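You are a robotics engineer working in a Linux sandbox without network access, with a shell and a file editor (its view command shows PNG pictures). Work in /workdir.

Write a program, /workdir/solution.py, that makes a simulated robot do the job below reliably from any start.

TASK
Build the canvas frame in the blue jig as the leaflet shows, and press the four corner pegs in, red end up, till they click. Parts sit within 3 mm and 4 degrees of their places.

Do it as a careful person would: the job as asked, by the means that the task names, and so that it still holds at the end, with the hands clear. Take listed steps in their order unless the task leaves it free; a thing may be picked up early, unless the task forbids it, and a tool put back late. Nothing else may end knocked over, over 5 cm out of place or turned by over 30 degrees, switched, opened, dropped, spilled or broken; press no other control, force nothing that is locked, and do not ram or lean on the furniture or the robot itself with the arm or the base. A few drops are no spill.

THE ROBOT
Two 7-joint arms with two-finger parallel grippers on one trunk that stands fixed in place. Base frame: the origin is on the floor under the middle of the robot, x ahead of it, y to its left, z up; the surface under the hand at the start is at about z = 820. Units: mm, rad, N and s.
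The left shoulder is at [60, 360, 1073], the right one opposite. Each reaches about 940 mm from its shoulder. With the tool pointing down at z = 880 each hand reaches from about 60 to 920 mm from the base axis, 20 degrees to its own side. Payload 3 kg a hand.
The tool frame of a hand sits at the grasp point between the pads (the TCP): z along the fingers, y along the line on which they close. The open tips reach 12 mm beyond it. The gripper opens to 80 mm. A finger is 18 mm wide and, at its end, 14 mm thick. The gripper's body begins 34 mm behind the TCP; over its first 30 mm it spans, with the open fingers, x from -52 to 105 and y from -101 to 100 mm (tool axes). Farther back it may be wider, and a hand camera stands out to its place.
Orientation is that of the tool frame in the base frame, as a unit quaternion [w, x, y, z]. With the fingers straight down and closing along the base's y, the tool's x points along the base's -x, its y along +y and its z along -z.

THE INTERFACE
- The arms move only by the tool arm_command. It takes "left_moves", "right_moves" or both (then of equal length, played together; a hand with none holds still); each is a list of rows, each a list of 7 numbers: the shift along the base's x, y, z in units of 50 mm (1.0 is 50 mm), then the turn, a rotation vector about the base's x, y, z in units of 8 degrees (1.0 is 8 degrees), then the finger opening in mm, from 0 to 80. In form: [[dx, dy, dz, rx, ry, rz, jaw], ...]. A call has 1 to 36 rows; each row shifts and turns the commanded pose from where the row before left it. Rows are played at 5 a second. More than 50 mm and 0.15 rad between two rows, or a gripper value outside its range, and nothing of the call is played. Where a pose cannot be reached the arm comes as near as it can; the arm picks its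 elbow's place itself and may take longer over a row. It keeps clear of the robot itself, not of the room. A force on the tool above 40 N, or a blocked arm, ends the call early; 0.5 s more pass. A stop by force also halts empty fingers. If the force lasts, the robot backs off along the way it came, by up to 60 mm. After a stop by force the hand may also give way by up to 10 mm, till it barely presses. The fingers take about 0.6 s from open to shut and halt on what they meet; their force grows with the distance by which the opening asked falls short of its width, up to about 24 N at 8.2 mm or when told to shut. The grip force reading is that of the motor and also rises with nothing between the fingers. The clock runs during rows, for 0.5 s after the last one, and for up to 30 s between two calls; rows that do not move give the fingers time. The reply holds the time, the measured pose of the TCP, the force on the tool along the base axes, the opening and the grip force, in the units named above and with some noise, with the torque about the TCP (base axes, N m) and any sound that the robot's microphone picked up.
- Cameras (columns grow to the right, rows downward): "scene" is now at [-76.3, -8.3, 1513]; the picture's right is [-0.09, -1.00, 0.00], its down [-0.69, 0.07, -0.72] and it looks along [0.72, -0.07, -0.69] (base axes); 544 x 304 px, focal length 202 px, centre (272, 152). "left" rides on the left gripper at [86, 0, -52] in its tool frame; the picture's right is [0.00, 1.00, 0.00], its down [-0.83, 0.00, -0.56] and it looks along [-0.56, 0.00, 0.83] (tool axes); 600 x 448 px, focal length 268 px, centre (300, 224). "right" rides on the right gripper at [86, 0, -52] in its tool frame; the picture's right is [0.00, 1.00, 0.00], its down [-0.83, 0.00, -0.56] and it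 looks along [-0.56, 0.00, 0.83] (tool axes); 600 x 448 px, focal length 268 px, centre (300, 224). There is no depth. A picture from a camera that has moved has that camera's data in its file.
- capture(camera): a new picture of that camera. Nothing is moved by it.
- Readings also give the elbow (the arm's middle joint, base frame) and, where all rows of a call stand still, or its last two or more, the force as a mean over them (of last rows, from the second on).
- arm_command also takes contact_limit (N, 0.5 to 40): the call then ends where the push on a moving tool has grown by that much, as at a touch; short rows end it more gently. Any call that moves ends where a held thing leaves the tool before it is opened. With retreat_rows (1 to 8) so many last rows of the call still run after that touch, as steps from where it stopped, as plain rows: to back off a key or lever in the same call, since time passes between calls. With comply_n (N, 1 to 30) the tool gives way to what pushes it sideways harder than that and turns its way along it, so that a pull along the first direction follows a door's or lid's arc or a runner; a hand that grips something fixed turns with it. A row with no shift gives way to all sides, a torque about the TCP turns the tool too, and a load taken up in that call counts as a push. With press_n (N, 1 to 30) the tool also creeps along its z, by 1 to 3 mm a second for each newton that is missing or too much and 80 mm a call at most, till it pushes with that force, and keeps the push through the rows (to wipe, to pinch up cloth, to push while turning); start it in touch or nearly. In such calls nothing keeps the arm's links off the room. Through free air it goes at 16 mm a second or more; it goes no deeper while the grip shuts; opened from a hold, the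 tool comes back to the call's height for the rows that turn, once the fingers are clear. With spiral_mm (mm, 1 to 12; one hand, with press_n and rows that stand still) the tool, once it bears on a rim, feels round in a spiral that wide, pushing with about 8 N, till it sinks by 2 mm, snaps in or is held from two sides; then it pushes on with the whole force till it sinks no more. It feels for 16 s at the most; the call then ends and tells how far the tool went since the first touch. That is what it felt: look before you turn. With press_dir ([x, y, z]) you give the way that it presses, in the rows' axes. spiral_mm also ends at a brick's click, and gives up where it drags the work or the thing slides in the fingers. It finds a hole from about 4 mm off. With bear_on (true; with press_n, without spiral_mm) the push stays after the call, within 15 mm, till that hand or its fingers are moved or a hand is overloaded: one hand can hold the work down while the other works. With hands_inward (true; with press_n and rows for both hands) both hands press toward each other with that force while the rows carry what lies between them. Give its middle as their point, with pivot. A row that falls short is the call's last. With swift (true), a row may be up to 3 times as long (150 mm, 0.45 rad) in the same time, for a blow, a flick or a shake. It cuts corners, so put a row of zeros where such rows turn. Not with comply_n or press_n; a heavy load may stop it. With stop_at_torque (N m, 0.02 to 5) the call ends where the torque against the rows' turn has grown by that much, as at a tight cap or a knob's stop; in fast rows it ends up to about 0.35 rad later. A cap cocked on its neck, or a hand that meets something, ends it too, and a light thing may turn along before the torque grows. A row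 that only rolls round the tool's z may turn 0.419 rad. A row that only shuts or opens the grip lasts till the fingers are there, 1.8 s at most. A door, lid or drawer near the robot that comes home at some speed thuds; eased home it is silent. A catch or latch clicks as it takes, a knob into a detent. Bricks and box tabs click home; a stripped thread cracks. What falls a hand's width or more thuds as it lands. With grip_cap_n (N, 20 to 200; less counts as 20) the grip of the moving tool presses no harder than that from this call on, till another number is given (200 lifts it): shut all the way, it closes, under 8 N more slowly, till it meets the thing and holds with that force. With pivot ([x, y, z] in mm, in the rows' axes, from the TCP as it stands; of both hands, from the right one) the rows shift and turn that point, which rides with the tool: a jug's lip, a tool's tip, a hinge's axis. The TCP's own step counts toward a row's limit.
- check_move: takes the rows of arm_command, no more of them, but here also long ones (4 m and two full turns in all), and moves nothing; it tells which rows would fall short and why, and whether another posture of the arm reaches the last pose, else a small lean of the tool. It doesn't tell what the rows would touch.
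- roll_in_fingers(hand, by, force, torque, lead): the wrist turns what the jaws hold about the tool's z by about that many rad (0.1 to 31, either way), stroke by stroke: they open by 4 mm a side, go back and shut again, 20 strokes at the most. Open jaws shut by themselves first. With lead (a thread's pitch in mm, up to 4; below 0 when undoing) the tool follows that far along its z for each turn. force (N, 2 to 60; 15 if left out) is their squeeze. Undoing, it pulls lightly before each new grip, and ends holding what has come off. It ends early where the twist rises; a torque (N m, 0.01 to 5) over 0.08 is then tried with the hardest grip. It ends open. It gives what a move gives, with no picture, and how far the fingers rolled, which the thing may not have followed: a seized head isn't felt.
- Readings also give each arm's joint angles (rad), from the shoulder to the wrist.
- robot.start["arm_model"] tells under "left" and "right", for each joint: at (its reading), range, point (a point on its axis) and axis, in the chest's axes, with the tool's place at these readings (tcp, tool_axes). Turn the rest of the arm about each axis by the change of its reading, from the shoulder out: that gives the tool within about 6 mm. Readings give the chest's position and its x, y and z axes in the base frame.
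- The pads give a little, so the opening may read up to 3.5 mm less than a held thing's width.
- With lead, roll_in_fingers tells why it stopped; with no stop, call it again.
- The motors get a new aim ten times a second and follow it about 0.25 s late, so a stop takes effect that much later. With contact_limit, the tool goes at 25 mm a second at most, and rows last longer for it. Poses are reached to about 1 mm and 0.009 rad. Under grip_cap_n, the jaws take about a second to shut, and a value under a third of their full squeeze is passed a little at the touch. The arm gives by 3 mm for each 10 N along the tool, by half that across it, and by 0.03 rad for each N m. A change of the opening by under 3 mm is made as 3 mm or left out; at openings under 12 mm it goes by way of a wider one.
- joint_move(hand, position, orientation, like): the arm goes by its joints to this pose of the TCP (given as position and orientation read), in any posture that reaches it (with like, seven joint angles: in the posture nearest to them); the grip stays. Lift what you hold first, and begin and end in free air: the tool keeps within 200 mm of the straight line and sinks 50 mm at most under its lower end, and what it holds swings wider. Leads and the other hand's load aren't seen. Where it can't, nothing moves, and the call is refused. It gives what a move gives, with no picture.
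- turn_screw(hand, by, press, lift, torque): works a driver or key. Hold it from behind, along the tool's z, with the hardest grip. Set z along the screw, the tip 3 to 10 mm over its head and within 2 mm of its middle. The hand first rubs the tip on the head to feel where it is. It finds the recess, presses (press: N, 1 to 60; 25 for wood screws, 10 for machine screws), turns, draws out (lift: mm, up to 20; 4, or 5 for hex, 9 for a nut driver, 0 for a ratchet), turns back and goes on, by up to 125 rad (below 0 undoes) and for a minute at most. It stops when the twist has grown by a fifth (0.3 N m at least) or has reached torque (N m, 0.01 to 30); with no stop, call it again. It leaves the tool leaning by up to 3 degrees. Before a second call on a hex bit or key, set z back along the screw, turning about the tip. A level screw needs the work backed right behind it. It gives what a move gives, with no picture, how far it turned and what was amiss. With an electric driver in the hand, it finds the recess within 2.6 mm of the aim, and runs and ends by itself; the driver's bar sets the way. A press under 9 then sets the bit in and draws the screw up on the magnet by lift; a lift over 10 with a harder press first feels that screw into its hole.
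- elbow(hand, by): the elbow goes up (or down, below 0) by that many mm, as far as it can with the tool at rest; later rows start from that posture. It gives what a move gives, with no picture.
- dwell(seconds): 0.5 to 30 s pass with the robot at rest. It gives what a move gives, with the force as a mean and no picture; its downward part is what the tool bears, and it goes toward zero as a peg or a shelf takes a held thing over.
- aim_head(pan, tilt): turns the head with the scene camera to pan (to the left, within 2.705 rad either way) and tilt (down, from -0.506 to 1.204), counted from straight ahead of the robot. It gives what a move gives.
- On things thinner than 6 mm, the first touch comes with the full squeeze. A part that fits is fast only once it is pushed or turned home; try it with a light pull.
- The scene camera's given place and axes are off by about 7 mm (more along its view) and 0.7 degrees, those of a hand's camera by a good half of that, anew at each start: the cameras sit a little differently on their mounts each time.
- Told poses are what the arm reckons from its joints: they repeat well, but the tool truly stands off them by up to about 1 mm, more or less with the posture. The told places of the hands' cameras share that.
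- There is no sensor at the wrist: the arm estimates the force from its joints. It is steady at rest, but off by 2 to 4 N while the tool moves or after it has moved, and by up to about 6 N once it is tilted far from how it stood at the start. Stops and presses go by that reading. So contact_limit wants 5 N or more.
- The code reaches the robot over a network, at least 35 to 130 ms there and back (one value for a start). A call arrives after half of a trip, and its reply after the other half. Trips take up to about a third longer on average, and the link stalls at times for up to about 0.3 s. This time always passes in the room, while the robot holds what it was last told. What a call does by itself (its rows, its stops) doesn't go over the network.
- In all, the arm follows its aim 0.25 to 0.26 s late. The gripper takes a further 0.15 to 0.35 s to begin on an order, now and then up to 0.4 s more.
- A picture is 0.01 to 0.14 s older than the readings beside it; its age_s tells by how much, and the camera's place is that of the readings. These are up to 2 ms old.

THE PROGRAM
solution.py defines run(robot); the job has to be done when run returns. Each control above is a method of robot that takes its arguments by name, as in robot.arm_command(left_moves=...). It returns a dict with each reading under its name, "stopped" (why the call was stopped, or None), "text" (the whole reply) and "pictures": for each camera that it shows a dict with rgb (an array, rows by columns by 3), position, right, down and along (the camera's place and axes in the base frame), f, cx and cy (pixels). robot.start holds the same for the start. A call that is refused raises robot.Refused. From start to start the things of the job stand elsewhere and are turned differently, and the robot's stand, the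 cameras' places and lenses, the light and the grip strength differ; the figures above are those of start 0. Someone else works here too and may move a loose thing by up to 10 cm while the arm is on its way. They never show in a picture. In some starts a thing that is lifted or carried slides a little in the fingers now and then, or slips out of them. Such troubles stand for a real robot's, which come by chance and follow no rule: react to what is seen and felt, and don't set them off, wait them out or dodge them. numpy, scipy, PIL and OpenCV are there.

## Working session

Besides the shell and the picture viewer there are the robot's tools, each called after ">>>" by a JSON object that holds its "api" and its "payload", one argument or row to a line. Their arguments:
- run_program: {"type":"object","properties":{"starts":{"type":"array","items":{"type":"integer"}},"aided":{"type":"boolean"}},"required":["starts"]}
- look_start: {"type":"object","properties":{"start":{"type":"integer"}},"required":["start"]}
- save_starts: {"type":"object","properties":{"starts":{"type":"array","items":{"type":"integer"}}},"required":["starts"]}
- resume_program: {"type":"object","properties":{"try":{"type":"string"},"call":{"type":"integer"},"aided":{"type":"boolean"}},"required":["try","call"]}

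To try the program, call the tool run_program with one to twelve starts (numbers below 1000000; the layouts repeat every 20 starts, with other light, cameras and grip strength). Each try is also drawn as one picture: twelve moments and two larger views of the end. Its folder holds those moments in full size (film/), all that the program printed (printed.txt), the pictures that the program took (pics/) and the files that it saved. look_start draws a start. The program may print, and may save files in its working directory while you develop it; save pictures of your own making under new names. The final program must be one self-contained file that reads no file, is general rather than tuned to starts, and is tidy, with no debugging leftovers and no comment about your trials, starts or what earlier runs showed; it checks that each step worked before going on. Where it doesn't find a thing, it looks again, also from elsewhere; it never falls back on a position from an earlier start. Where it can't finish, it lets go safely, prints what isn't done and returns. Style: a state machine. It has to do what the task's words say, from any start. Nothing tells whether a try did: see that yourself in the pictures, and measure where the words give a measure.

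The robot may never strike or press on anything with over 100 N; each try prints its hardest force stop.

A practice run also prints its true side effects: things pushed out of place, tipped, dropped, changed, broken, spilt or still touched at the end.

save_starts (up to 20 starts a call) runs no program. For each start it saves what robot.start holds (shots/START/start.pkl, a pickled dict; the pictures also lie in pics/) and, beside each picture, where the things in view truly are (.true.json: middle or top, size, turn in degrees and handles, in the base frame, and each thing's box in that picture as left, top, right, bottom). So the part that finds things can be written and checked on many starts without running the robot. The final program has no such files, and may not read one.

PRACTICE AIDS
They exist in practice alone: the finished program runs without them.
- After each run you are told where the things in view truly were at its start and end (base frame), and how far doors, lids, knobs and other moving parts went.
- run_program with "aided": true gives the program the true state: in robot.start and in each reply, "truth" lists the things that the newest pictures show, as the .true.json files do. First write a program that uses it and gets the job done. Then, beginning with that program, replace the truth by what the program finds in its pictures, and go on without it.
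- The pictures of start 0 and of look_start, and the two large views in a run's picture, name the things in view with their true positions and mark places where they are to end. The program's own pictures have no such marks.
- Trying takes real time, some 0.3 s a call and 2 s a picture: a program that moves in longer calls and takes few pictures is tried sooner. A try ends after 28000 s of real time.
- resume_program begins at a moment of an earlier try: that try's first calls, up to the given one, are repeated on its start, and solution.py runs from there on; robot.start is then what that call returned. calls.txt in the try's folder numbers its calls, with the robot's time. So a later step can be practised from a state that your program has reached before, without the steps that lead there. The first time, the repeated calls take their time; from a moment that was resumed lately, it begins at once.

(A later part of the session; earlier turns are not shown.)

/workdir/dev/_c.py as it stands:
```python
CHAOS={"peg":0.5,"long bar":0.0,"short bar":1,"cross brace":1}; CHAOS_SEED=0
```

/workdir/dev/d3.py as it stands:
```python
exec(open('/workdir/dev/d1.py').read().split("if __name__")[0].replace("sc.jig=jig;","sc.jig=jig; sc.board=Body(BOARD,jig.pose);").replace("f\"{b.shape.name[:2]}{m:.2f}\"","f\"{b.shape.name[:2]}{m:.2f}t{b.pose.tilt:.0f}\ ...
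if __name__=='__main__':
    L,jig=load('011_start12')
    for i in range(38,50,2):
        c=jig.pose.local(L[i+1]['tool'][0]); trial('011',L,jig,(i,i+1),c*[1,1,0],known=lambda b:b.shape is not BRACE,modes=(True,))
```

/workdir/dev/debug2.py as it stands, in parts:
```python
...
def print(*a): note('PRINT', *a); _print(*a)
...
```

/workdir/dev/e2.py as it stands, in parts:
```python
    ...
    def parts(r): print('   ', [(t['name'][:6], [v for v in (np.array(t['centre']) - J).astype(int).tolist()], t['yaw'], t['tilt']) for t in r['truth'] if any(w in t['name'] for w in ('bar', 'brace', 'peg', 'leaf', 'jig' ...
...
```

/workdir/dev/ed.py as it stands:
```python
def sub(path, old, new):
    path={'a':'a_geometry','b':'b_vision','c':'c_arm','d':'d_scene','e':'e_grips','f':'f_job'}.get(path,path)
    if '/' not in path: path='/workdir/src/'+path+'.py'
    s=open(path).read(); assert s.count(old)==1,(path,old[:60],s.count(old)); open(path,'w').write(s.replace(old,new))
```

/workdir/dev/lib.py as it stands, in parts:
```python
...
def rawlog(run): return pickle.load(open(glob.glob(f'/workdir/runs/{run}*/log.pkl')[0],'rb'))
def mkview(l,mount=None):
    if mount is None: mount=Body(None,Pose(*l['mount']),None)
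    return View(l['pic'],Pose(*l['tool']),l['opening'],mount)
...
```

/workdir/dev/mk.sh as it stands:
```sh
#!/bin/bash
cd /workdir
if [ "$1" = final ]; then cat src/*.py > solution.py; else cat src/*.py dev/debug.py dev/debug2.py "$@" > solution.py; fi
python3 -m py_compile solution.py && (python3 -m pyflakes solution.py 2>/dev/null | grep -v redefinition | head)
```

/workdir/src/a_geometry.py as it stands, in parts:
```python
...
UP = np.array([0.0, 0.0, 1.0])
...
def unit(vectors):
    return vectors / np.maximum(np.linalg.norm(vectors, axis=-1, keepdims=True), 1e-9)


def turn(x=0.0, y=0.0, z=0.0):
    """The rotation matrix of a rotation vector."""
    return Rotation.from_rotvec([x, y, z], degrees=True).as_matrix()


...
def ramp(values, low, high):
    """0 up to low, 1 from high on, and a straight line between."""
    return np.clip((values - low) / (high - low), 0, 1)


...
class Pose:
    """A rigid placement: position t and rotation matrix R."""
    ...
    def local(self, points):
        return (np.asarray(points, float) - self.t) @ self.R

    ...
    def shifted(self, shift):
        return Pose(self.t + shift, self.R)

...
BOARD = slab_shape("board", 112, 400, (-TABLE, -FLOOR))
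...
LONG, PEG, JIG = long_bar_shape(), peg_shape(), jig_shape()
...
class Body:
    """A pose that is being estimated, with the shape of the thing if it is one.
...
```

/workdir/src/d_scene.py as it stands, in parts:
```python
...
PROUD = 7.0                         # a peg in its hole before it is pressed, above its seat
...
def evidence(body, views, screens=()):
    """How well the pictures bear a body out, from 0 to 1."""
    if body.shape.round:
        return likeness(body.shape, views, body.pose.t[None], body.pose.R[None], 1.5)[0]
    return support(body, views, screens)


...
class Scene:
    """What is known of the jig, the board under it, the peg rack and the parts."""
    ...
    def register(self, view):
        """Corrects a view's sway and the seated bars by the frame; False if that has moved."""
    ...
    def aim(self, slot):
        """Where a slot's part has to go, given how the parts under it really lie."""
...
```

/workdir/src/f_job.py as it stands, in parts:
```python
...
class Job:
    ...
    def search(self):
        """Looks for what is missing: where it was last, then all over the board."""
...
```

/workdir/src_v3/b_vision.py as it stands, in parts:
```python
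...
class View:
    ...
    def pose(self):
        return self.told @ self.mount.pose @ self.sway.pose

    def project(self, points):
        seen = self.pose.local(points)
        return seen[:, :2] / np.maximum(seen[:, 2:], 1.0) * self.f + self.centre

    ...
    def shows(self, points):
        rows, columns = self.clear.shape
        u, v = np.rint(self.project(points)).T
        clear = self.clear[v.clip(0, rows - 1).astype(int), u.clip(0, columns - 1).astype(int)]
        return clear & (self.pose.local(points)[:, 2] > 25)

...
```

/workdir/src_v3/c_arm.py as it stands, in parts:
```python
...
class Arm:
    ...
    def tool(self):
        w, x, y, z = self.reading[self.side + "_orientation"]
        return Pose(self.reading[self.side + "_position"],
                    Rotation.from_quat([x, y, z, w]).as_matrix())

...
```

View /workdir/view/m.png

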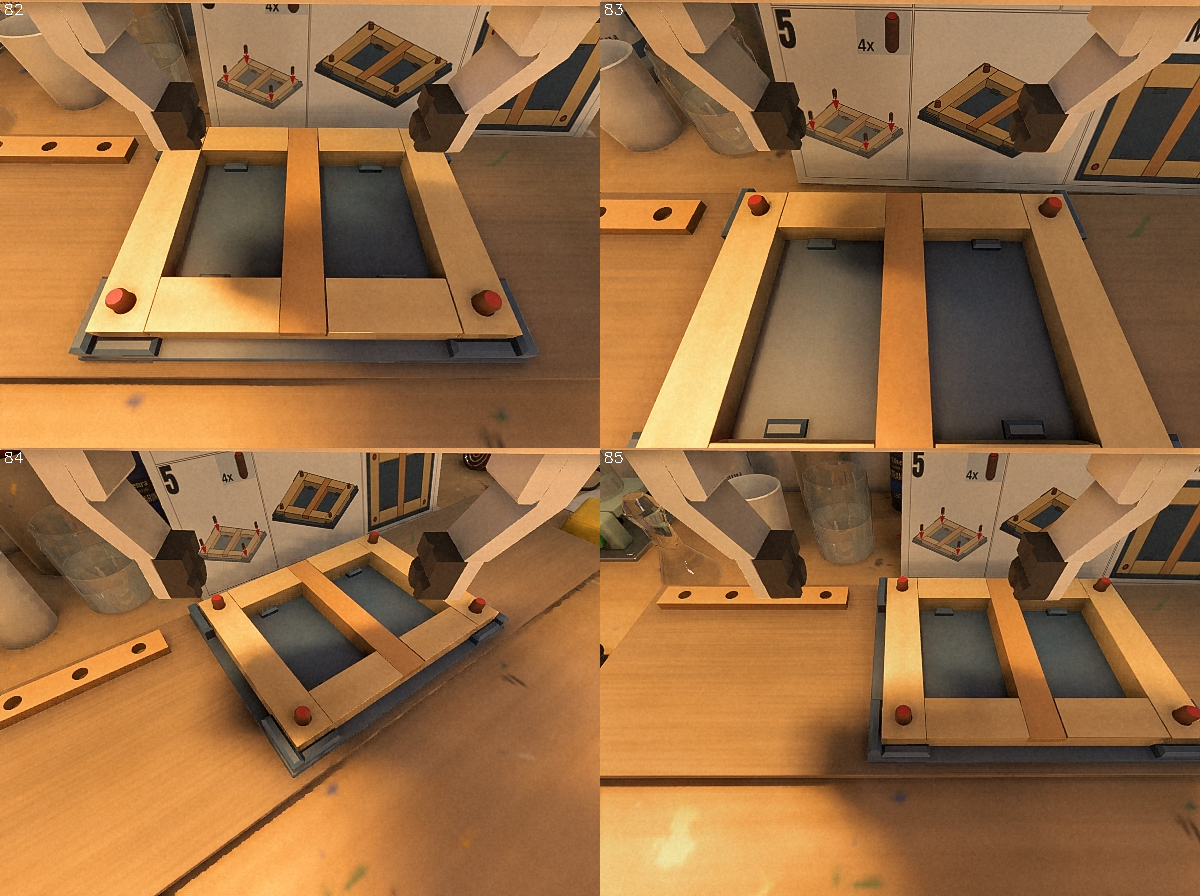

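```bash
cd /workdir/dev; cat > /tmp/v.py <<'EOF'
exec(open('/workdir/dev/lib.py').read())
import re
ims=[]
for d in sorted(glob.glob('/workdir/runs/024_*')):
    run=os.path.basename(d)
    L=rawlog(run)
    c=[l for l in open(d+'/out.txt') if 'calib' in l][-1]
    t=[float(x) for x in re.search(r'True \[(.*?)\] (\S+)',c).group(1).split()]; yaw=float(re.search(r'True \[(.*?)\] (\S+)',c).group(2))
    jig=Body(JIG,Pose(t,turn(z=yaw)),(1,1,1,.05,.05,.3))
    for l in [l for l in L if l['tag']=='inspect']:
        v=mkview(l); sc=Scene(); sc.jig=jig; sc.board=Body(BOARD,jig.pose)
        for s in sc.slots:
            s.part=Body(s.shape,jig.pose@s.pose); sc.parts.append(s.part)
        sc.register(v); x=jig.pose.local(v.tool.t)[0]
        def red(p):
            u,w=np.rint(v.project(np.array([p]))[0]).astype(int); return v.redness[max(w-1,0):w+2,max(u-1,0):u+2].mean(), v.smooth[min(w,447),min(u,599)].round()
        wood=np.median([red(jig.pose((x0,y0,-6)))[0] for x0 in (-60,0,60) for y0 in (-150,150,-170,170) if v.shows(jig.pose([(x0,y0,-6)]))[0]])
        grey=np.median([red(jig.pose((x0,y0,0)))[0] for x0 in (-10,0,20) for y0 in (-50,50,-40,40)])
        for s in sc.slots[5:]:
            if s.pose.t[0]*x>0:
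                b=s.part; b.pose=sc.aim(s).shifted(-PROUD*UP)
                e=[evidence(Body(PEG,b.pose.shifted(dz*UP)),[v]) for dz in (0,2,7)]
                top=red(b.pose.t+14*UP); eye=unit((v.pose.t-b.pose.t)*(1,1,0)); fl=red(b.pose.t+7*UP+6*eye)
                print(run[-3:],l['hand'][0],s.name[:7],np.round(e,2),f'wood {wood:.2f} grey {grey:.2f} top {top[0]:.2f} flank {fl[0]:.2f}',top[1],fl[1])
EOF
python3 /tmp/v.py
```

```text
120 l near ri [0.9  0.9  0.19] wood 0.41 grey 0.06 top 1.22 flank 0.65 [116.  30.  18.] [54. 26. 12.]
120 l near le [0.83 0.77 0.19] wood 0.41 grey 0.06 top 1.08 flank 0.82 [245.  81.  43.] [73. 30.  9.]
120 l far rig [0.84 0.72 0.14] wood 0.47 grey 0.11 top 1.22 flank 0.65 [122.  32.  20.] [52. 24. 12.]
120 l far lef [0.89 0.84 0.2 ] wood 0.47 grey 0.11 top 1.35 flank 0.78 [186.  44.  21.] [66. 29.  7.]
121 l near ri [0.9 0.9 0.2] wood 0.41 grey 0.09 top 1.23 flank 0.71 [146.  39.  27.] [61. 27. 13.]
121 l near le [ 0.62  0.65 -0.02] wood 0.41 grey 0.09 top 1.22 flank 0.99 [254. 109.  79.] [88. 30.  8.]
121 l far rig [0.9  0.9  0.19] wood 0.42 grey 0.14 top 1.27 flank 0.71 [123.  31.  21.] [50. 22.  9.]
121 l far lef [0.78 0.84 0.17] wood 0.42 grey 0.14 top 1.36 flank 0.87 [197.  47.  23.] [68. 26.  7.]
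122 l near ri [0.9  0.9  0.19] wood 0.37 grey 0.01 top 1.16 flank 0.65 [127.  37.  26.] [52. 25. 11.]
122 l near le [0.8  0.78 0.19] wood 0.37 grey 0.01 top 1.06 flank 0.81 [245.  82.  45.] [72. 30. 10.]
122 l far rig [0.88 0.7  0.15] wood 0.37 grey 0.07 top 1.21 flank 0.66 [101.  26.  18.] [45. 21.  8.]
122 l far lef [0.9  0.87 0.19] wood 0.37 grey 0.07 top 1.31 flank 0.76 [160.  39.  20.] [54. 23.  7.]
123 l near ri [0.9  0.9  0.19] wood 0.37 grey 0.04 top 1.17 flank 0.70 [149.  43.  28.] [63. 29. 11.]
123 l near le [ 0.43  0.34 -0.  ] wood 0.37 grey 0.04 top 1.02 flank 0.97 [252. 119.  88.] [94. 31.  9.]
123 l far rig [0.89 0.81 0.18] wood 0.38 grey 0.10 top 1.18 flank 0.67 [148.  43.  29.] [54. 25.  9.]
123 l far lef [0.78 0.86 0.2 ] wood 0.38 grey 0.10 top 1.30 flank 0.85 [214.  54.  27.] [70. 27.  5.]
124 l near ri [0.9  0.9  0.19] wood 0.38 grey 0.02 top 1.16 flank 0.69 [163.  48.  34.] [55. 25. 10.]
124 l near le [0.85 0.78 0.16] wood 0.38 grey 0.02 top 1.36 flank 0.84 [255.  94.  56.] [84. 34. 11.]
124 l far rig [0.88 0.71 0.17] wood 0.38 grey 0.07 top 1.21 flank 0.64 [147.  40.  28.] [54. 26. 10.]
124 l far lef [0.9  0.85 0.19] wood 0.38 grey 0.07 top 1.27 flank 0.74 [194.  51.  28.] [70. 31. 11.]
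125 l near ri [0.9  0.89 0.2 ] wood 0.42 grey 0.07 top 1.21 flank 0.61 [128.  34.  23.] [69. 35. 16.]
125 l near le [0.87 0.9  0.22] wood 0.42 grey 0.07 top 1.55 flank 0.81 [254.  77.  41.] [71. 29.  8.]
125 l far rig [0.88 0.56 0.18] wood 0.47 grey 0.06 top 1.24 flank 0.60 [122.  32.  18.] [64. 33. 15.]
125 l far lef [0.82 0.75 0.19] wood 0.47 grey 0.06 top 1.34 flank 0.83 [187.  44.  23.] [63. 24.  5.]
126 l near ri [0.89 0.89 0.2 ] wood 0.40 grey 0.04 top 1.19 flank 0.56 [142.  40.  28.] [65. 35. 19.]
126 l near le [0.83 0.79 0.23] wood 0.40 grey 0.04 top 1.21 flank 0.84 [247.  80.  43.] [68. 26.  7.]
126 l far rig [0.85 0.76 0.14] wood 0.40 grey 0.10 top 1.21 flank 0.62 [117.  31.  20.] [50. 24. 11.]
126 l far lef [0.85 0.89 0.19] wood 0.40 grey 0.10 top 1.30 flank 0.80 [166.  42.  23.] [58. 23.  6.]
127 l near ri [0.89 0.89 0.22] wood 0.42 grey 0.08 top 1.21 flank 0.57 [165.  46.  31.] [84. 45. 26.]
127 l near le [0.77 0.58 0.03] wood 0.42 grey 0.08 top 1.20 flank 0.90 [255. 111.  74.] [95. 36. 12.]
127 l far rig [0.89 0.78 0.18] wood 0.37 grey 0.14 top 1.26 flank 0.64 [136.  34.  23.] [71. 35. 15.]
127 l far lef [0.86 0.71 0.11] wood 0.37 grey 0.14 top 1.30 flank 0.82 [208.  53.  29.] [77. 31.  8.]
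128 l near ri [0.89 0.88 0.21] wood 0.44 grey 0.09 top 1.26 flank 0.59 [122.  31.  20.] [77. 40. 21.]
128 l near le [0.83 0.84 0.14] wood 0.44 grey 0.09 top 1.14 flank 0.85 [243.  74.  39.] [66. 25.  6.]
128 l far rig [0.88 0.71 0.17] wood 0.44 grey 0.14 top 1.25 flank 0.62 [108.  27.  16.] [58. 29. 12.]
128 l far lef [0.84 0.84 0.16] wood 0.44 grey 0.14 top 1.35 flank 0.84 [167.  39.  19.] [53. 20.  3.]
129 l near ri [0.88 0.85 0.17] wood 0.39 grey 0.04 top 1.19 flank 0.59 [149.  42.  30.] [71. 37. 22.]
129 l near le [0.66 0.54 0.18] wood 0.39 grey 0.04 top 1.01 flank 0.85 [238.  83.  53.] [71. 27.  8.]
129 l far rig [0.81 0.48 0.15] wood 0.40 grey 0.09 top 1.20 flank 0.59 [155.  43.  31.] [70. 36. 19.]
129 l far lef [0.88 0.73 0.19] wood 0.40 grey 0.09 top 1.30 flank 0.75 [192.  48.  28.] [71. 30. 10.]
```

```bash
cd /workdir/dev; cat d4.py; ls /workdir/runs | tr '\n' ' '
```

```text
exec(open('/workdir/dev/d3.py').read().split("if __name__=='__main__':\n    L,jig=load('011_start12')")[0])
_,jig=load('011_start15'); L=rawlog('013_start15')
idx=[i for i in range(len(L)-1) if L[i]['tag']=='search' and L[i+1]['tag']=='search' and abs(Pose(*L[i]['tool']).yaw)>20]
for i in idx[:7]+idx[-1:]:
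    c=jig.pose.local(L[i+1]['tool'][0])
    trial('013',L,jig,(i,i+1),c*[1,1,0],known=lambda b:b.shape is not PEG,modes=(True,))
L,jig=load('011_start8')
trial('8',L,jig,(14,15),(-15,265,0),known=lambda b:b.shape is not PEG,modes=(True,))
trial('8',L,jig,(7,8),(-15,-265,0),known=lambda b:b.shape is not PEG,modes=(True,))
L,jig=load('011_start12')
for i in range(38,60,2):
    c=jig.pose.local(L[i+1]['tool'][0]); trial('011',L,jig,(i,i+1),c*[1,1,0],known=lambda b:b.shape is not PEG,modes=(True,))
002_start4 003_start4 004_start4 005_start11 006_start0 006_start1 006_start2 006_start3 006_start5 006_start6 007_start10 007_start12 007_start13 007_start14 007_start15 007_start16 007_start17 007_start18 007_start19 007_start7 007_start8 007_start9 008_start0 008_start11 008_start15 008_start19 008_start3 008_start5 009_start4 010_start4 011_start12 011_start15 011_start8 012_start15 013_start15 014_start0 014_start12 014_start16 015_start16 016_start0 016_start12 016_start15 017_start12 018_start0 019_start0 020_start0 021_start0 022_start0 023_start12 024_start120 024_start121 024_start122 024_start123 024_start124 024_start125 024_start126 024_start127 024_start128 024_start129 
```

```bash
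cd /workdir/dev; cat d3.py; (time python3 d4.py) > /tmp/d4_old.txt 2>&1; cut -c1-200 /tmp/d4_old.txt
```

```text
exec(open('/workdir/dev/d1.py').read().split("if __name__")[0].replace("sc.jig=jig;","sc.jig=jig; sc.board=Body(BOARD,jig.pose);").replace("f\"{b.shape.name[:2]}{m:.2f}\"","f\"{b.shape.name[:2]}{m:.2f}t{b.pose.tilt:.0f}\""))
if __name__=='__main__':
    L,jig=load('011_start12')
    for i in range(38,50,2):
        c=jig.pose.local(L[i+1]['tool'][0]); trial('011',L,jig,(i,i+1),c*[1,1,0],known=lambda b:b.shape is not BRACE,modes=(True,))
013 (3, 4) pe0.84t0X[-50  80  20] /pe0.20t7X | 2s
013 (14, 15) pe0.87t0(0.8) pe0.87t0(1.7) pe0.87t0(4.0) /pe0.24t99X | 4s
013 (25, 26) pe0.85t0(0.6) /pe0.19t12X | 2s
013 (27, 28) pe0.85t0(0.8) /pe0.15t7X | 2s
013 (29, 30) pe0.88t0(1.4) pe0.87t0(2.9) pe0.75t0(2.1) /pe0.34t6X | 4s
013 (31, 32) pe0.87t0(1.8) /pe0.17t11X | 2s
013 (33, 34) pe0.86t0(0.4) /pe0.15t5X | 2s
013 (112, 113) pe0.85t0(1.5) pe0.71t90(1.0) /pe0.30t134X | 3s
8 (14, 15) pe0.87t0(1.3) pe0.87t0(0.8) pe0.87t0(1.0) pe0.88t0(1.5) / | 5s
8 (7, 8) /pe0.14t11X | 1s
011 (38, 39) /pe0.18t7X | 1s
011 (40, 41) /pe0.24t3X | 1s
011 (42, 43) /pe0.23t136X | 1s
011 (44, 45) /pe0.22t66X | 1s
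011 (46, 47) /pe0.17t5X | 1s
011 (48, 49) /pe0.33t93X | 1s
011 (50, 51) /pe0.11t4X | 1s
011 (52, 53) pe0.87t0(0.5) pe0.87t0(1.6) pe0.85t0(0.4) /pe0.09t4X | 4s
011 (54, 55) /pe0.24t4X | 1s
011 (56, 57) pe0.86t0(0.6) pe0.86t0(0.6) pe0.86t0(0.6) pe0.84t0(1.2) / | 5s
011 (58, 59) /pe0.19t6X | 1s

real	0m46.891s
user	0m45.286s
sys	0m1.120s
```

```bash
cd /workdir/dev; cat > /tmp/e.py <<'EOF'
from ed import sub
sub('b','''        self.redness += 0.4 * overexposed
''','''        self.redness += 0.4 * overexposed
        brightest = cv2.dilate(red * (self.redness > 0.95), np.ones((41, 41)))
        self.scarlet = ramp(self.redness, 0.8, 1.1) * ramp(red / (brightest + 1), 0.4, 0.6)
''')
sub('b','''    image = np.dstack([view.redness, np.float32(view.clear)])
''','''    image = np.dstack([view.redness, np.float32(view.clear), view.scarlet])
''')
sub('b','''    top, flank = (part.mean(1) for part in np.split(ramp(end[..., 0], 0.8, 1.1), [3], axis=1))
''','''    top, flank = end[:, :3, 2].mean(1), end[:, 3:, 2].mean(1)
''')
sub('b','''    stray = flank + 2 * ramp(outer[..., 0], 0.8, 1.1).mean(1)
''','''    stray = flank + 2 * outer[..., 2].mean(1)
''')
sub('f','''        slot.done = clicked or abs(depth) < 2
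''','''        slot.done = clicked or abs(depth) < PROUD / 2
''')
EOF
PYTHONPATH=. python3 /tmp/e.py; python3 /tmp/v.py | cut -c1-32 | paste - - - -; python3 d4.py > /tmp/d4_new.txt 2>&1; cut -c1-200 /tmp/d4_new.txt
```

```text
120 l near ri [0.9  0.89 0.19] w	120 l near le [0.87 0.77 0.19] w	120 l far rig [0.83 0.71 0.14] w	120 l far lef [0.89 0.82 0.2 ] w
121 l near ri [0.9 0.9 0.2] wood	121 l near le [0.9  0.81 0.14] w	121 l far rig [0.9  0.87 0.19] w	121 l far lef [0.9  0.86 0.18] w
122 l near ri [0.9  0.9  0.19] w	122 l near le [0.84 0.78 0.19] w	122 l far rig [0.87 0.7  0.15] w	122 l far lef [0.9  0.84 0.18] w
123 l near ri [0.9  0.9  0.19] w	123 l near le [0.64 0.51 0.14] w	123 l far rig [0.89 0.81 0.18] w	123 l far lef [0.9  0.86 0.2 ] w
124 l near ri [0.9  0.88 0.19] w	124 l near le [0.9  0.74 0.18] w	124 l far rig [0.88 0.71 0.17] w	124 l far lef [0.9  0.81 0.19] w
125 l near ri [0.9  0.89 0.2 ] w	125 l near le [0.9  0.9  0.22] w	125 l far rig [0.88 0.57 0.18] w	125 l far lef [0.86 0.76 0.19] w
126 l near ri [0.89 0.89 0.2 ] w	126 l near le [0.88 0.79 0.23] w	126 l far rig [0.84 0.75 0.14] w	126 l far lef [0.89 0.87 0.19] w
127 l near ri [0.89 0.89 0.22] w	127 l near le [0.9  0.63 0.11] w	127 l far rig [0.89 0.77 0.18] w	127 l far lef [0.88 0.72 0.13] w
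128 l near ri [0.89 0.87 0.21] w	128 l near le [0.9  0.86 0.19] w	128 l far rig [0.88 0.7  0.17] w	128 l far lef [0.88 0.83 0.19] w
129 l near ri [0.88 0.85 0.17] w	129 l near le [0.71 0.56 0.18] w	129 l far rig [0.8  0.5  0.15] w	129 l far lef [0.88 0.73 0.17] w
013 (3, 4) pe0.75t0(1.3) /pe0.20t7X | 2s
013 (14, 15) pe0.87t0(2.1) pe0.87t0(3.3) pe0.87t0(1.3) /pe0.26t104X | 5s
013 (25, 26) pe0.83t0(0.8) /pe0.19t12X | 2s
013 (27, 28) pe0.85t0(0.9) /pe0.15t7X | 2s
013 (29, 30) pe0.88t0(1.4) pe0.87t0(2.9) pe0.74t0(3.3) /pe0.34t6X | 4s
013 (31, 32) pe0.83t0(1.0) /pe0.17t11X | 2s
013 (33, 34) pe0.86t0(0.4) /pe0.16t11X | 2s
013 (112, 113) pe0.82t0(0.9) pe0.71t90(1.0) /pe0.30t134X | 3s
8 (14, 15) pe0.87t0(1.1) pe0.87t0(0.9) pe0.86t0(0.8) pe0.86t0(1.3) / | 5s
8 (7, 8) /pe0.14t11X | 1s
011 (38, 39) /pe0.18t7X | 1s
011 (40, 41) /pe0.24t3X | 1s
011 (42, 43) /pe0.23t136X | 1s
011 (44, 45) /pe0.22t66X | 1s
011 (46, 47) pe0.78t0X[ 77 186  12] /pe0.35t93X | 2s
011 (48, 49) /pe0.33t93X | 1s
011 (50, 51) /pe0.11t4X | 1s
011 (52, 53) pe0.87t0(0.6) pe0.87t0(1.4) pe0.85t0(0.9) /pe0.07t15X | 4s
011 (54, 55) /pe0.25t0X | 1s
011 (56, 57) pe0.86t0(0.7) pe0.86t0(0.7) pe0.85t0(0.4) pe0.82t0(0.9) / | 5s
011 (58, 59) /pe0.19t3X | 1s
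```

```bash
cd /workdir; cat dev/chaos.py; echo 'CHAOS={"peg":0.45,"long bar":0.8,"short bar":0.3,"cross brace":0.3}; CHAOS_SEED=7' > dev/_c.py; dev/mk.sh dev/chaos.py dev/_c.py
```

```text
# deliberate drops, to exercise the recoveries
_CH = dict(armed=False, dropped=set(), rng=None)
_carry = Job.carry
def _chaos_carry(self):
    if _CH['rng'] is None: _CH['rng'] = np.random.default_rng(int(_LOG[0]['pic']['rgb'].sum()) % 100000 + CHAOS_SEED)
    _CH['armed'] = self.slot.name not in _CH['dropped'] and _CH['rng'].random() < CHAOS.get(self.slot.shape.name, 0)
    _CH['dropped'].add(self.slot.name)
    try: return _carry(self)
    finally: _CH['armed'] = False
Job.carry = _chaos_carry
_play = Arm.play
def _chaos_play(self, goals=(), speed=200.0, still=2, **options):
    if not _CH['armed']: return _play(self, goals, speed, still, **options)
    _CH['armed'] = False
    rows, poses = [], [self.tool, *goals]
    for start, end in zip(poses, goals):
        shift, spin = end.t - start.t, rotation_vector(end.R @ start.R.T)
        count = int(np.ceil(max(np.linalg.norm(shift) * 5 / speed, np.linalg.norm(spin) / 7)))
        rows += [np.r_[shift / 50, spin / 8] / max(count, 1)] * count
    k = int(_CH['rng'].integers(3, max(4, min(len(rows), 33) - 1)))
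    rows = [r.tolist() + [0.0 if i < k else 80.0] for i, r in enumerate(rows[:k + 2])]
    self.reading = self.robot.arm_command(**{self.side + '_moves': rows})
    self.opening = 80.0
    self.reading['stopped'] = 'the held thing left the tool'
    note('  CHAOS drop at', _rel(_JOB[0], self.tool.t))
    return False
Arm.play = _chaos_play
```

>>> {"api": "run_program", "payload": {
  "starts": [30,33,34,37,38,39],
  "aided": true
}}

```text
start 30: the program ran to its end; ended at 514 s after 299 calls; force stops 0; side effects: none; picture: runs/025_start30/film.png
truly, at the start (base frame, mm): squaring jig middle [571.0, -50.0, 855.0], turned -90.0 degrees; long frame bar middle [493.0, 218.0, 855.0], turned -90.0 degrees; short frame bar middle [571.0, -240.0, 855.0], turned 0.0 degrees; long frame bar middle [568.0, 218.0, 855.0], turned -90.0 degrees; short frame bar middle [571.0, -390.0, 855.0], turned 0.0 degrees; cross brace middle [571.0, -315.0, 855.0], turned 0.0 degrees; corner peg middle [651.0, 295.0, 860.0], turned -90.0 degrees; corner peg middle [651.0, 243.0, 860.0], turned -90.0 degrees; corner peg middle [651.0, 191.0, 860.0], turned -90.0 degrees; corner peg middle [651.0, 139.0, 860.0], turned -90.0 degrees; filbert brush middle [898.0, 203.0, 964.0], turned 126.0 degrees; rinsing jar middle [793.0, 135.0, 870.0], turned -90.0 degrees; glaze cup middle [793.0, 245.0, 863.0], turned -90.0 degrees; muller middle [723.0, 335.0, 872.0], turned -90.0 degrees; round brush middle [888.0, 165.0, 934.0], turned -162.0 degrees; tube cap middle [584.0, 371.0, 841.0], turned 91.0 degrees
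truly, at the end (base frame, mm): squaring jig middle [571.0, -50.0, 855.0], turned -90.0 degrees; long frame bar middle [497.0, -50.0, 861.0], turned -90.0 degrees; short frame bar middle [570.0, 54.0, 861.0], turned 0.0 degrees; long frame bar middle [645.0, -50.0, 861.0], turned -90.0 degrees; short frame bar middle [570.0, -154.0, 861.0], turned 0.0 degrees; cross brace middle [571.0, -50.0, 861.0], turned 0.0 degrees; corner peg middle [645.0, 54.0, 866.0], turned -91.0 degrees; corner peg middle [645.0, -154.0, 866.0], turned -90.0 degrees; paint tube middle [488.0, 442.0, 831.0], turned 91.0 degrees; sponge middle [523.0, -525.0, 838.0]; paint tube middle [536.0, 442.0, 831.0], turned 91.0 degrees; paint tube middle [584.0, 442.0, 831.0], turned 91.0 degrees; paint rag middle [521.0, -648.0, 821.0], its own corners [[453.0, -574.0, 821.0], [449.0, -712.0, 821.0], [587.0, -720.0, 821.0], [590.0, -582.0, 821.0]], 100% lying open; paint dish middle [663.0, 575.0, 830.0], turned -90.0 degrees; muller middle [723.0, 335.0, 872.0], turned -90.0 degrees; hair dryer power switch middle [734.0, -627.0, 884.0], turned to -0.0 degrees (shut 0.0, open 50.0)
truly, parts that move: hair dryer power switch turns from 0 (shut) to 50 (open) degrees: -0 at the start, -0 to -0 on the way, -0 at the end; studio bench spare tubes drawer slides from 0 (shut) to 523 (open) mm: 0 at the start, 0 to 0 on the way, 0 at the end; medium bottle pump slides from 0 (shut) to 14 (open) mm: -0 at the start, -0 to -0 on the way, -0 at the end; brush washer start button slides from 0 (shut) to 4 (open) mm: -0 at the start, -0 to -0 on the way, -0 at the end
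The frame is built and pegged.

start 33: the program ran to its end; ended at 599 s after 337 calls; force stops 0; side effects: none; picture: runs/025_start33/film.png
truly, at the start (base frame, mm): squaring jig middle [571.0, 50.0, 855.0], turned -90.0 degrees; long frame bar middle [493.0, 318.0, 855.0], turned -90.0 degrees; short frame bar middle [571.0, -140.0, 855.0], turned 0.0 degrees; long frame bar middle [568.0, 318.0, 855.0], turned -90.0 degrees; short frame bar middle [571.0, -290.0, 855.0], turned 0.0 degrees; cross brace middle [571.0, -215.0, 855.0], turned 0.0 degrees; corner peg middle [651.0, 395.0, 860.0], turned -90.0 degrees; corner peg middle [651.0, 343.0, 860.0], turned -90.0 degrees; corner peg middle [651.0, 291.0, 860.0], turned -90.0 degrees; corner peg middle [651.0, 239.0, 860.0], turned -90.0 degrees; canvas frame leaflet middle [780.0, -136.0, 963.0], turned -89.0 degrees; tube cap middle [536.0, 471.0, 841.0], turned 91.0 degrees; tube cap middle [584.0, 471.0, 841.0], turned 91.0 degrees; tube cap middle [488.0, 471.0, 841.0], turned 91.0 degrees; muller middle [723.0, 435.0, 872.0], turned -90.0 degrees; paint tube middle [536.0, 542.0, 831.0], turned 91.0 degrees
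truly, at the end (base frame, mm): squaring jig middle [571.0, 50.0, 855.0], turned -90.0 degrees; long frame bar middle [497.0, 50.0, 861.0], turned -90.0 degrees; short frame bar middle [571.0, 154.0, 861.0], turned 0.0 degrees; long frame bar middle [645.0, 50.0, 861.0], turned -90.0 degrees; short frame bar middle [570.0, -54.0, 861.0], turned 0.0 degrees; cross brace middle [570.0, 50.0, 861.0], turned 0.0 degrees; corner peg middle [644.0, 154.0, 866.0], turned -89.0 degrees; corner peg middle [644.0, -54.0, 866.0], turned -90.0 degrees; tube cap middle [488.0, 471.0, 841.0], turned 91.0 degrees; tube cap middle [536.0, 471.0, 841.0], turned 91.0 degrees; paint tube middle [488.0, 542.0, 831.0], turned 91.0 degrees; sponge middle [523.0, -425.0, 838.0]; paint tube middle [536.0, 542.0, 831.0], turned 91.0 degrees; paint rag middle [521.0, -548.0, 821.0], its own corners [[453.0, -474.0, 821.0], [449.0, -612.0, 821.0], [587.0, -620.0, 821.0], [590.0, -482.0, 821.0]], 100% lying open; tube cap middle [584.0, 471.0, 841.0], turned 91.0 degrees; paint tube middle [584.0, 542.0, 831.0], turned 91.0 degrees
truly, parts that move: hair dryer power switch turns from 0 (shut) to 50 (open) degrees: -0 at the start, -0 to -0 on the way, -0 at the end; brush washer start button slides from 0 (shut) to 4 (open) mm: -0 at the start, -0 to -0 on the way, -0 at the end
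The frame is built and pegged.

start 34: the program ran to its end; ended at 554 s after 342 calls; force stops 0; side effects: none; picture: runs/025_start34/film.png
truly, at the start (base frame, mm): squaring jig middle [621.0, -150.0, 855.0], turned -90.0 degrees; long frame bar middle [543.0, 118.0, 855.0], turned -90.0 degrees; short frame bar middle [621.0, -340.0, 855.0], turned 0.0 degrees; long frame bar middle [618.0, 118.0, 855.0], turned -90.0 degrees; short frame bar middle [621.0, -490.0, 855.0], turned 0.0 degrees; cross brace middle [621.0, -415.0, 855.0], turned 0.0 degrees; corner peg middle [701.0, 195.0, 860.0], turned -90.0 degrees; corner peg middle [701.0, 143.0, 860.0], turned -90.0 degrees; corner peg middle [701.0, 91.0, 860.0], turned -90.0 degrees; corner peg middle [701.0, 39.0, 860.0], turned -90.0 degrees; sponge middle [573.0, -625.0, 838.0]; canvas frame leaflet middle [851.0, -329.0, 963.0], turned -88.0 degrees; paint tube middle [538.0, 342.0, 831.0], turned 91.0 degrees; bottle cap middle [793.0, 603.0, 963.0], turned -87.0 degrees; paint tube middle [586.0, 342.0, 831.0], turned 91.0 degrees; frame parts board middle [621.0, -150.0, 837.0], turned -90.0 degrees
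truly, at the end (base frame, mm): squaring jig middle [621.0, -150.0, 855.0], turned -90.0 degrees; long frame bar middle [547.0, -149.0, 861.0], turned -90.0 degrees; short frame bar middle [621.0, -46.0, 861.0], turned 0.0 degrees; long frame bar middle [695.0, -150.0, 861.0], turned -90.0 degrees; short frame bar middle [620.0, -253.0, 861.0], turned 0.0 degrees; cross brace middle [621.0, -149.0, 861.0], turned 0.0 degrees; corner peg middle [547.0, -46.0, 866.0], turned -90.0 degrees; corner peg middle [695.0, -45.0, 866.0], turned -90.0 degrees; corner peg middle [547.0, -253.0, 866.0], turned -90.0 degrees; corner peg middle [694.0, -253.0, 866.0], turned -92.0 degrees; paint tube middle [538.0, 342.0, 831.0], turned 91.0 degrees; sponge middle [573.0, -625.0, 838.0]; paint tube middle [586.0, 342.0, 831.0], turned 91.0 degrees; tube cap middle [538.0, 271.0, 841.0], turned 91.0 degrees; tube cap middle [586.0, 271.0, 841.0], turned 91.0 degrees; paint tube middle [634.0, 342.0, 831.0], turned 91.0 degrees
truly, parts that move: studio bench spare tubes drawer slides from 0 (shut) to 523 (open) mm: 0 at the start, 0 to 0 on the way, 0 at the end; hair dryer power switch turns from 0 (shut) to 50 (open) degrees: -0 at the start, -0 to -0 on the way, -0 at the end
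The frame is built and pegged.

start 37: the program ran to its end; ended at 644 s after 383 calls; force stops 0; side effects: none; picture: runs/025_start37/film.png
truly, at the start (base frame, mm): squaring jig middle [571.0, -50.0, 855.0], turned -90.0 degrees; long frame bar middle [493.0, 218.0, 855.0], turned -90.0 degrees; short frame bar middle [571.0, -240.0, 855.0], turned 0.0 degrees; long frame bar middle [568.0, 218.0, 855.0], turned -90.0 degrees; short frame bar middle [571.0, -390.0, 855.0], turned 0.0 degrees; cross brace middle [571.0, -315.0, 855.0], turned 0.0 degrees; corner peg middle [651.0, 295.0, 860.0], turned -90.0 degrees; corner peg middle [651.0, 243.0, 860.0], turned -90.0 degrees; corner peg middle [651.0, 191.0, 860.0], turned -90.0 degrees; corner peg middle [651.0, 139.0, 860.0], turned -90.0 degrees; sponge middle [523.0, -525.0, 838.0]; tube cap middle [488.0, 371.0, 841.0], turned 91.0 degrees; tube cap middle [536.0, 371.0, 841.0], turned 91.0 degrees; canvas frame leaflet middle [779.0, -139.0, 963.0], turned -92.0 degrees; tube cap middle [584.0, 371.0, 841.0], turned 91.0 degrees; muller middle [723.0, 335.0, 872.0], turned -90.0 degrees
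truly, at the end (base frame, mm): squaring jig middle [571.0, -50.0, 855.0], turned -90.0 degrees; long frame bar middle [497.0, -50.0, 861.0], turned -90.0 degrees; short frame bar middle [571.0, 54.0, 861.0], turned 0.0 degrees; long frame bar middle [645.0, -50.0, 861.0], turned -90.0 degrees; short frame bar middle [571.0, -154.0, 861.0], turned 0.0 degrees; cross brace middle [571.0, -50.0, 861.0], turned 0.0 degrees; corner peg middle [645.0, 54.0, 866.0], turned -75.0 degrees; corner peg middle [645.0, -154.0, 866.0], turned -90.0 degrees; sponge middle [523.0, -525.0, 838.0]; paint rag middle [521.0, -648.0, 821.0], its own corners [[453.0, -574.0, 821.0], [449.0, -712.0, 821.0], [587.0, -720.0, 821.0], [590.0, -582.0, 821.0]], 100% lying open; muller middle [723.0, 335.0, 872.0], turned -90.0 degrees; hair dryer power switch middle [734.0, -627.0, 884.0], turned to -0.0 degrees (shut 0.0, open 50.0); studio bench spare tubes drawer middle [533.0, -528.0, 659.0], slid to 0.0 (shut 0.0, open 523.0); hair dryer middle [739.0, -685.0, 852.0], turned -90.0 degrees; washing beaker middle [856.0, 515.0, 930.0], turned -90.0 degrees; studio bench oil tubes drawer middle [533.0, 678.0, 659.0], slid to 0.0 (shut 0.0, open 523.0)
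truly, parts that move: hair dryer power switch turns from 0 (shut) to 50 (open) degrees: -0 at the start, -0 to -0 on the way, -0 at the end; studio bench spare tubes drawer slides from 0 (shut) to 523 (open) mm: 0 at the start, 0 to 0 on the way, 0 at the end; brush washer start button slides from 0 (shut) to 4 (open) mm: -0 at the start, -0 to -0 on the way, -0 at the end; studio bench oil tubes drawer slides from 0 (shut) to 523 (open) mm: 0 at the start, 0 to 0 on the way, 0 at the end
The frame is built and pegged.

start 38: the program ran to its end; ended at 568 s after 320 calls; force stops 0; side effects: none; picture: runs/025_start38/film.png
truly, at the start (base frame, mm): squaring jig middle [671.0, 0.0, 855.0], turned -90.0 degrees; long frame bar middle [593.0, 268.0, 855.0], turned -90.0 degrees; short frame bar middle [671.0, -190.0, 855.0], turned 0.0 degrees; long frame bar middle [668.0, 268.0, 855.0], turned -90.0 degrees; short frame bar middle [671.0, -340.0, 855.0], turned 0.0 degrees; cross brace middle [671.0, -265.0, 855.0], turned 0.0 degrees; corner peg middle [751.0, 345.0, 860.0], turned -90.0 degrees; corner peg middle [751.0, 293.0, 860.0], turned -90.0 degrees; corner peg middle [751.0, 241.0, 860.0], turned -90.0 degrees; corner peg middle [751.0, 189.0, 860.0], turned -90.0 degrees; canvas frame leaflet middle [905.0, -152.0, 963.0], turned -91.0 degrees; tube cap middle [588.0, 421.0, 841.0], turned 91.0 degrees; tube cap middle [636.0, 421.0, 841.0], turned 91.0 degrees; frame parts board middle [671.0, 0.0, 837.0], turned -90.0 degrees; tube cap middle [684.0, 421.0, 841.0], turned 91.0 degrees; sponge middle [623.0, -475.0, 838.0]
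truly, at the end (base frame, mm): squaring jig middle [671.0, 0.0, 855.0], turned -90.0 degrees; long frame bar middle [597.0, 0.0, 861.0], turned -90.0 degrees; short frame bar middle [670.0, 104.0, 861.0], turned 0.0 degrees; long frame bar middle [745.0, 0.0, 861.0], turned -90.0 degrees; short frame bar middle [671.0, -104.0, 861.0], turned 0.0 degrees; cross brace middle [671.0, 0.0, 861.0], turned 0.0 degrees; corner peg middle [745.0, 103.0, 866.0], turned -91.0 degrees; corner peg middle [597.0, -104.0, 866.0], turned -90.0 degrees; corner peg middle [745.0, -104.0, 866.0], turned -90.0 degrees; tube cap middle [588.0, 421.0, 841.0], turned 91.0 degrees; paint tube middle [588.0, 492.0, 831.0], turned 91.0 degrees; sponge middle [623.0, -475.0, 838.0]; tube cap middle [636.0, 421.0, 841.0], turned 91.0 degrees; paint tube middle [636.0, 492.0, 831.0], turned 91.0 degrees; paint rag middle [621.0, -598.0, 821.0], its own corners [[553.0, -524.0, 821.0], [549.0, -662.0, 821.0], [687.0, -670.0, 821.0], [690.0, -532.0, 821.0]], 100% lying open; tube cap middle [684.0, 421.0, 841.0], turned 91.0 degrees
truly, parts that move: studio bench spare tubes drawer slides from 0 (shut) to 523 (open) mm: 0 at the start, 0 to 0 on the way, 0 at the end; hair dryer power switch turns from 0 (shut) to 50 (open) degrees: -0 at the start, -0 to -0 on the way, -0 at the end; brush washer start button slides from 0 (shut) to 4 (open) mm: -0 at the start, -0 to -0 on the way, -0 at the end
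The frame is built and pegged.

start 39: the program ran to its end; ended at 691 s after 380 calls; force stops 0; side effects: none; picture: runs/025_start39/film.png
truly, at the start (base frame, mm): squaring jig middle [571.0, 50.0, 855.0], turned -90.0 degrees; long frame bar middle [493.0, 318.0, 855.0], turned -90.0 degrees; short frame bar middle [571.0, -140.0, 855.0], turned 0.0 degrees; long frame bar middle [568.0, 318.0, 855.0], turned -90.0 degrees; short frame bar middle [571.0, -290.0, 855.0], turned 0.0 degrees; cross brace middle [571.0, -215.0, 855.0], turned 0.0 degrees; corner peg middle [651.0, 395.0, 860.0], turned -90.0 degrees; corner peg middle [651.0, 343.0, 860.0], turned -90.0 degrees; corner peg middle [651.0, 291.0, 860.0], turned -90.0 degrees; corner peg middle [651.0, 239.0, 860.0], turned -90.0 degrees; frame parts board middle [571.0, 50.0, 837.0], turned -90.0 degrees; tube cap middle [488.0, 471.0, 841.0], turned 91.0 degrees; tube cap middle [536.0, 471.0, 841.0], turned 91.0 degrees; tube cap middle [584.0, 471.0, 841.0], turned 91.0 degrees; type board middle [584.0, 235.0, 725.0], turned 0.0 degrees; rinsing jar middle [793.0, 235.0, 870.0], turned -90.0 degrees
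truly, at the end (base frame, mm): squaring jig middle [571.0, 50.0, 855.0], turned -90.0 degrees; long frame bar middle [497.0, 50.0, 861.0], turned -90.0 degrees; short frame bar middle [571.0, 154.0, 861.0], turned 0.0 degrees; long frame bar middle [645.0, 50.0, 861.0], turned -90.0 degrees; short frame bar middle [570.0, -54.0, 861.0], turned 0.0 degrees; cross brace middle [571.0, 50.0, 861.0], turned 0.0 degrees; corner peg middle [645.0, 154.0, 866.0], turned -90.0 degrees; corner peg middle [645.0, -54.0, 866.0], turned -91.0 degrees; sponge middle [523.0, -425.0, 838.0]; paint rag middle [521.0, -548.0, 821.0], its own corners [[453.0, -474.0, 821.0], [449.0, -612.0, 821.0], [587.0, -620.0, 821.0], [590.0, -482.0, 821.0]], 100% lying open; hair dryer power switch middle [734.0, -527.0, 884.0], turned to -0.0 degrees (shut 0.0, open 50.0); muller middle [723.0, 435.0, 872.0], turned -90.0 degrees; studio bench spare tubes drawer middle [533.0, -428.0, 659.0], slid to 0.0 (shut 0.0, open 523.0); hair dryer middle [739.0, -585.0, 852.0], turned -90.0 degrees; type board middle [584.0, 235.0, 725.0], turned 0.0 degrees; glaze cup middle [793.0, 345.0, 863.0], turned -90.0 degrees
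truly, parts that move: hair dryer power switch turns from 0 (shut) to 50 (open) degrees: -0 at the start, -0 to -0 on the way, -0 at the end; studio bench spare tubes drawer slides from 0 (shut) to 523 (open) mm: 0 at the start, 0 to 0 on the way, 0 at the end; studio bench pastels drawer slides from 0 (shut) to 523 (open) mm: 0 at the start, 0 to 0 on the way, 0 at the end; brush washer start button slides from 0 (shut) to 4 (open) mm: -0 at the start, -0 to -0 on the way, -0 at the end
The frame is built and pegged.
```

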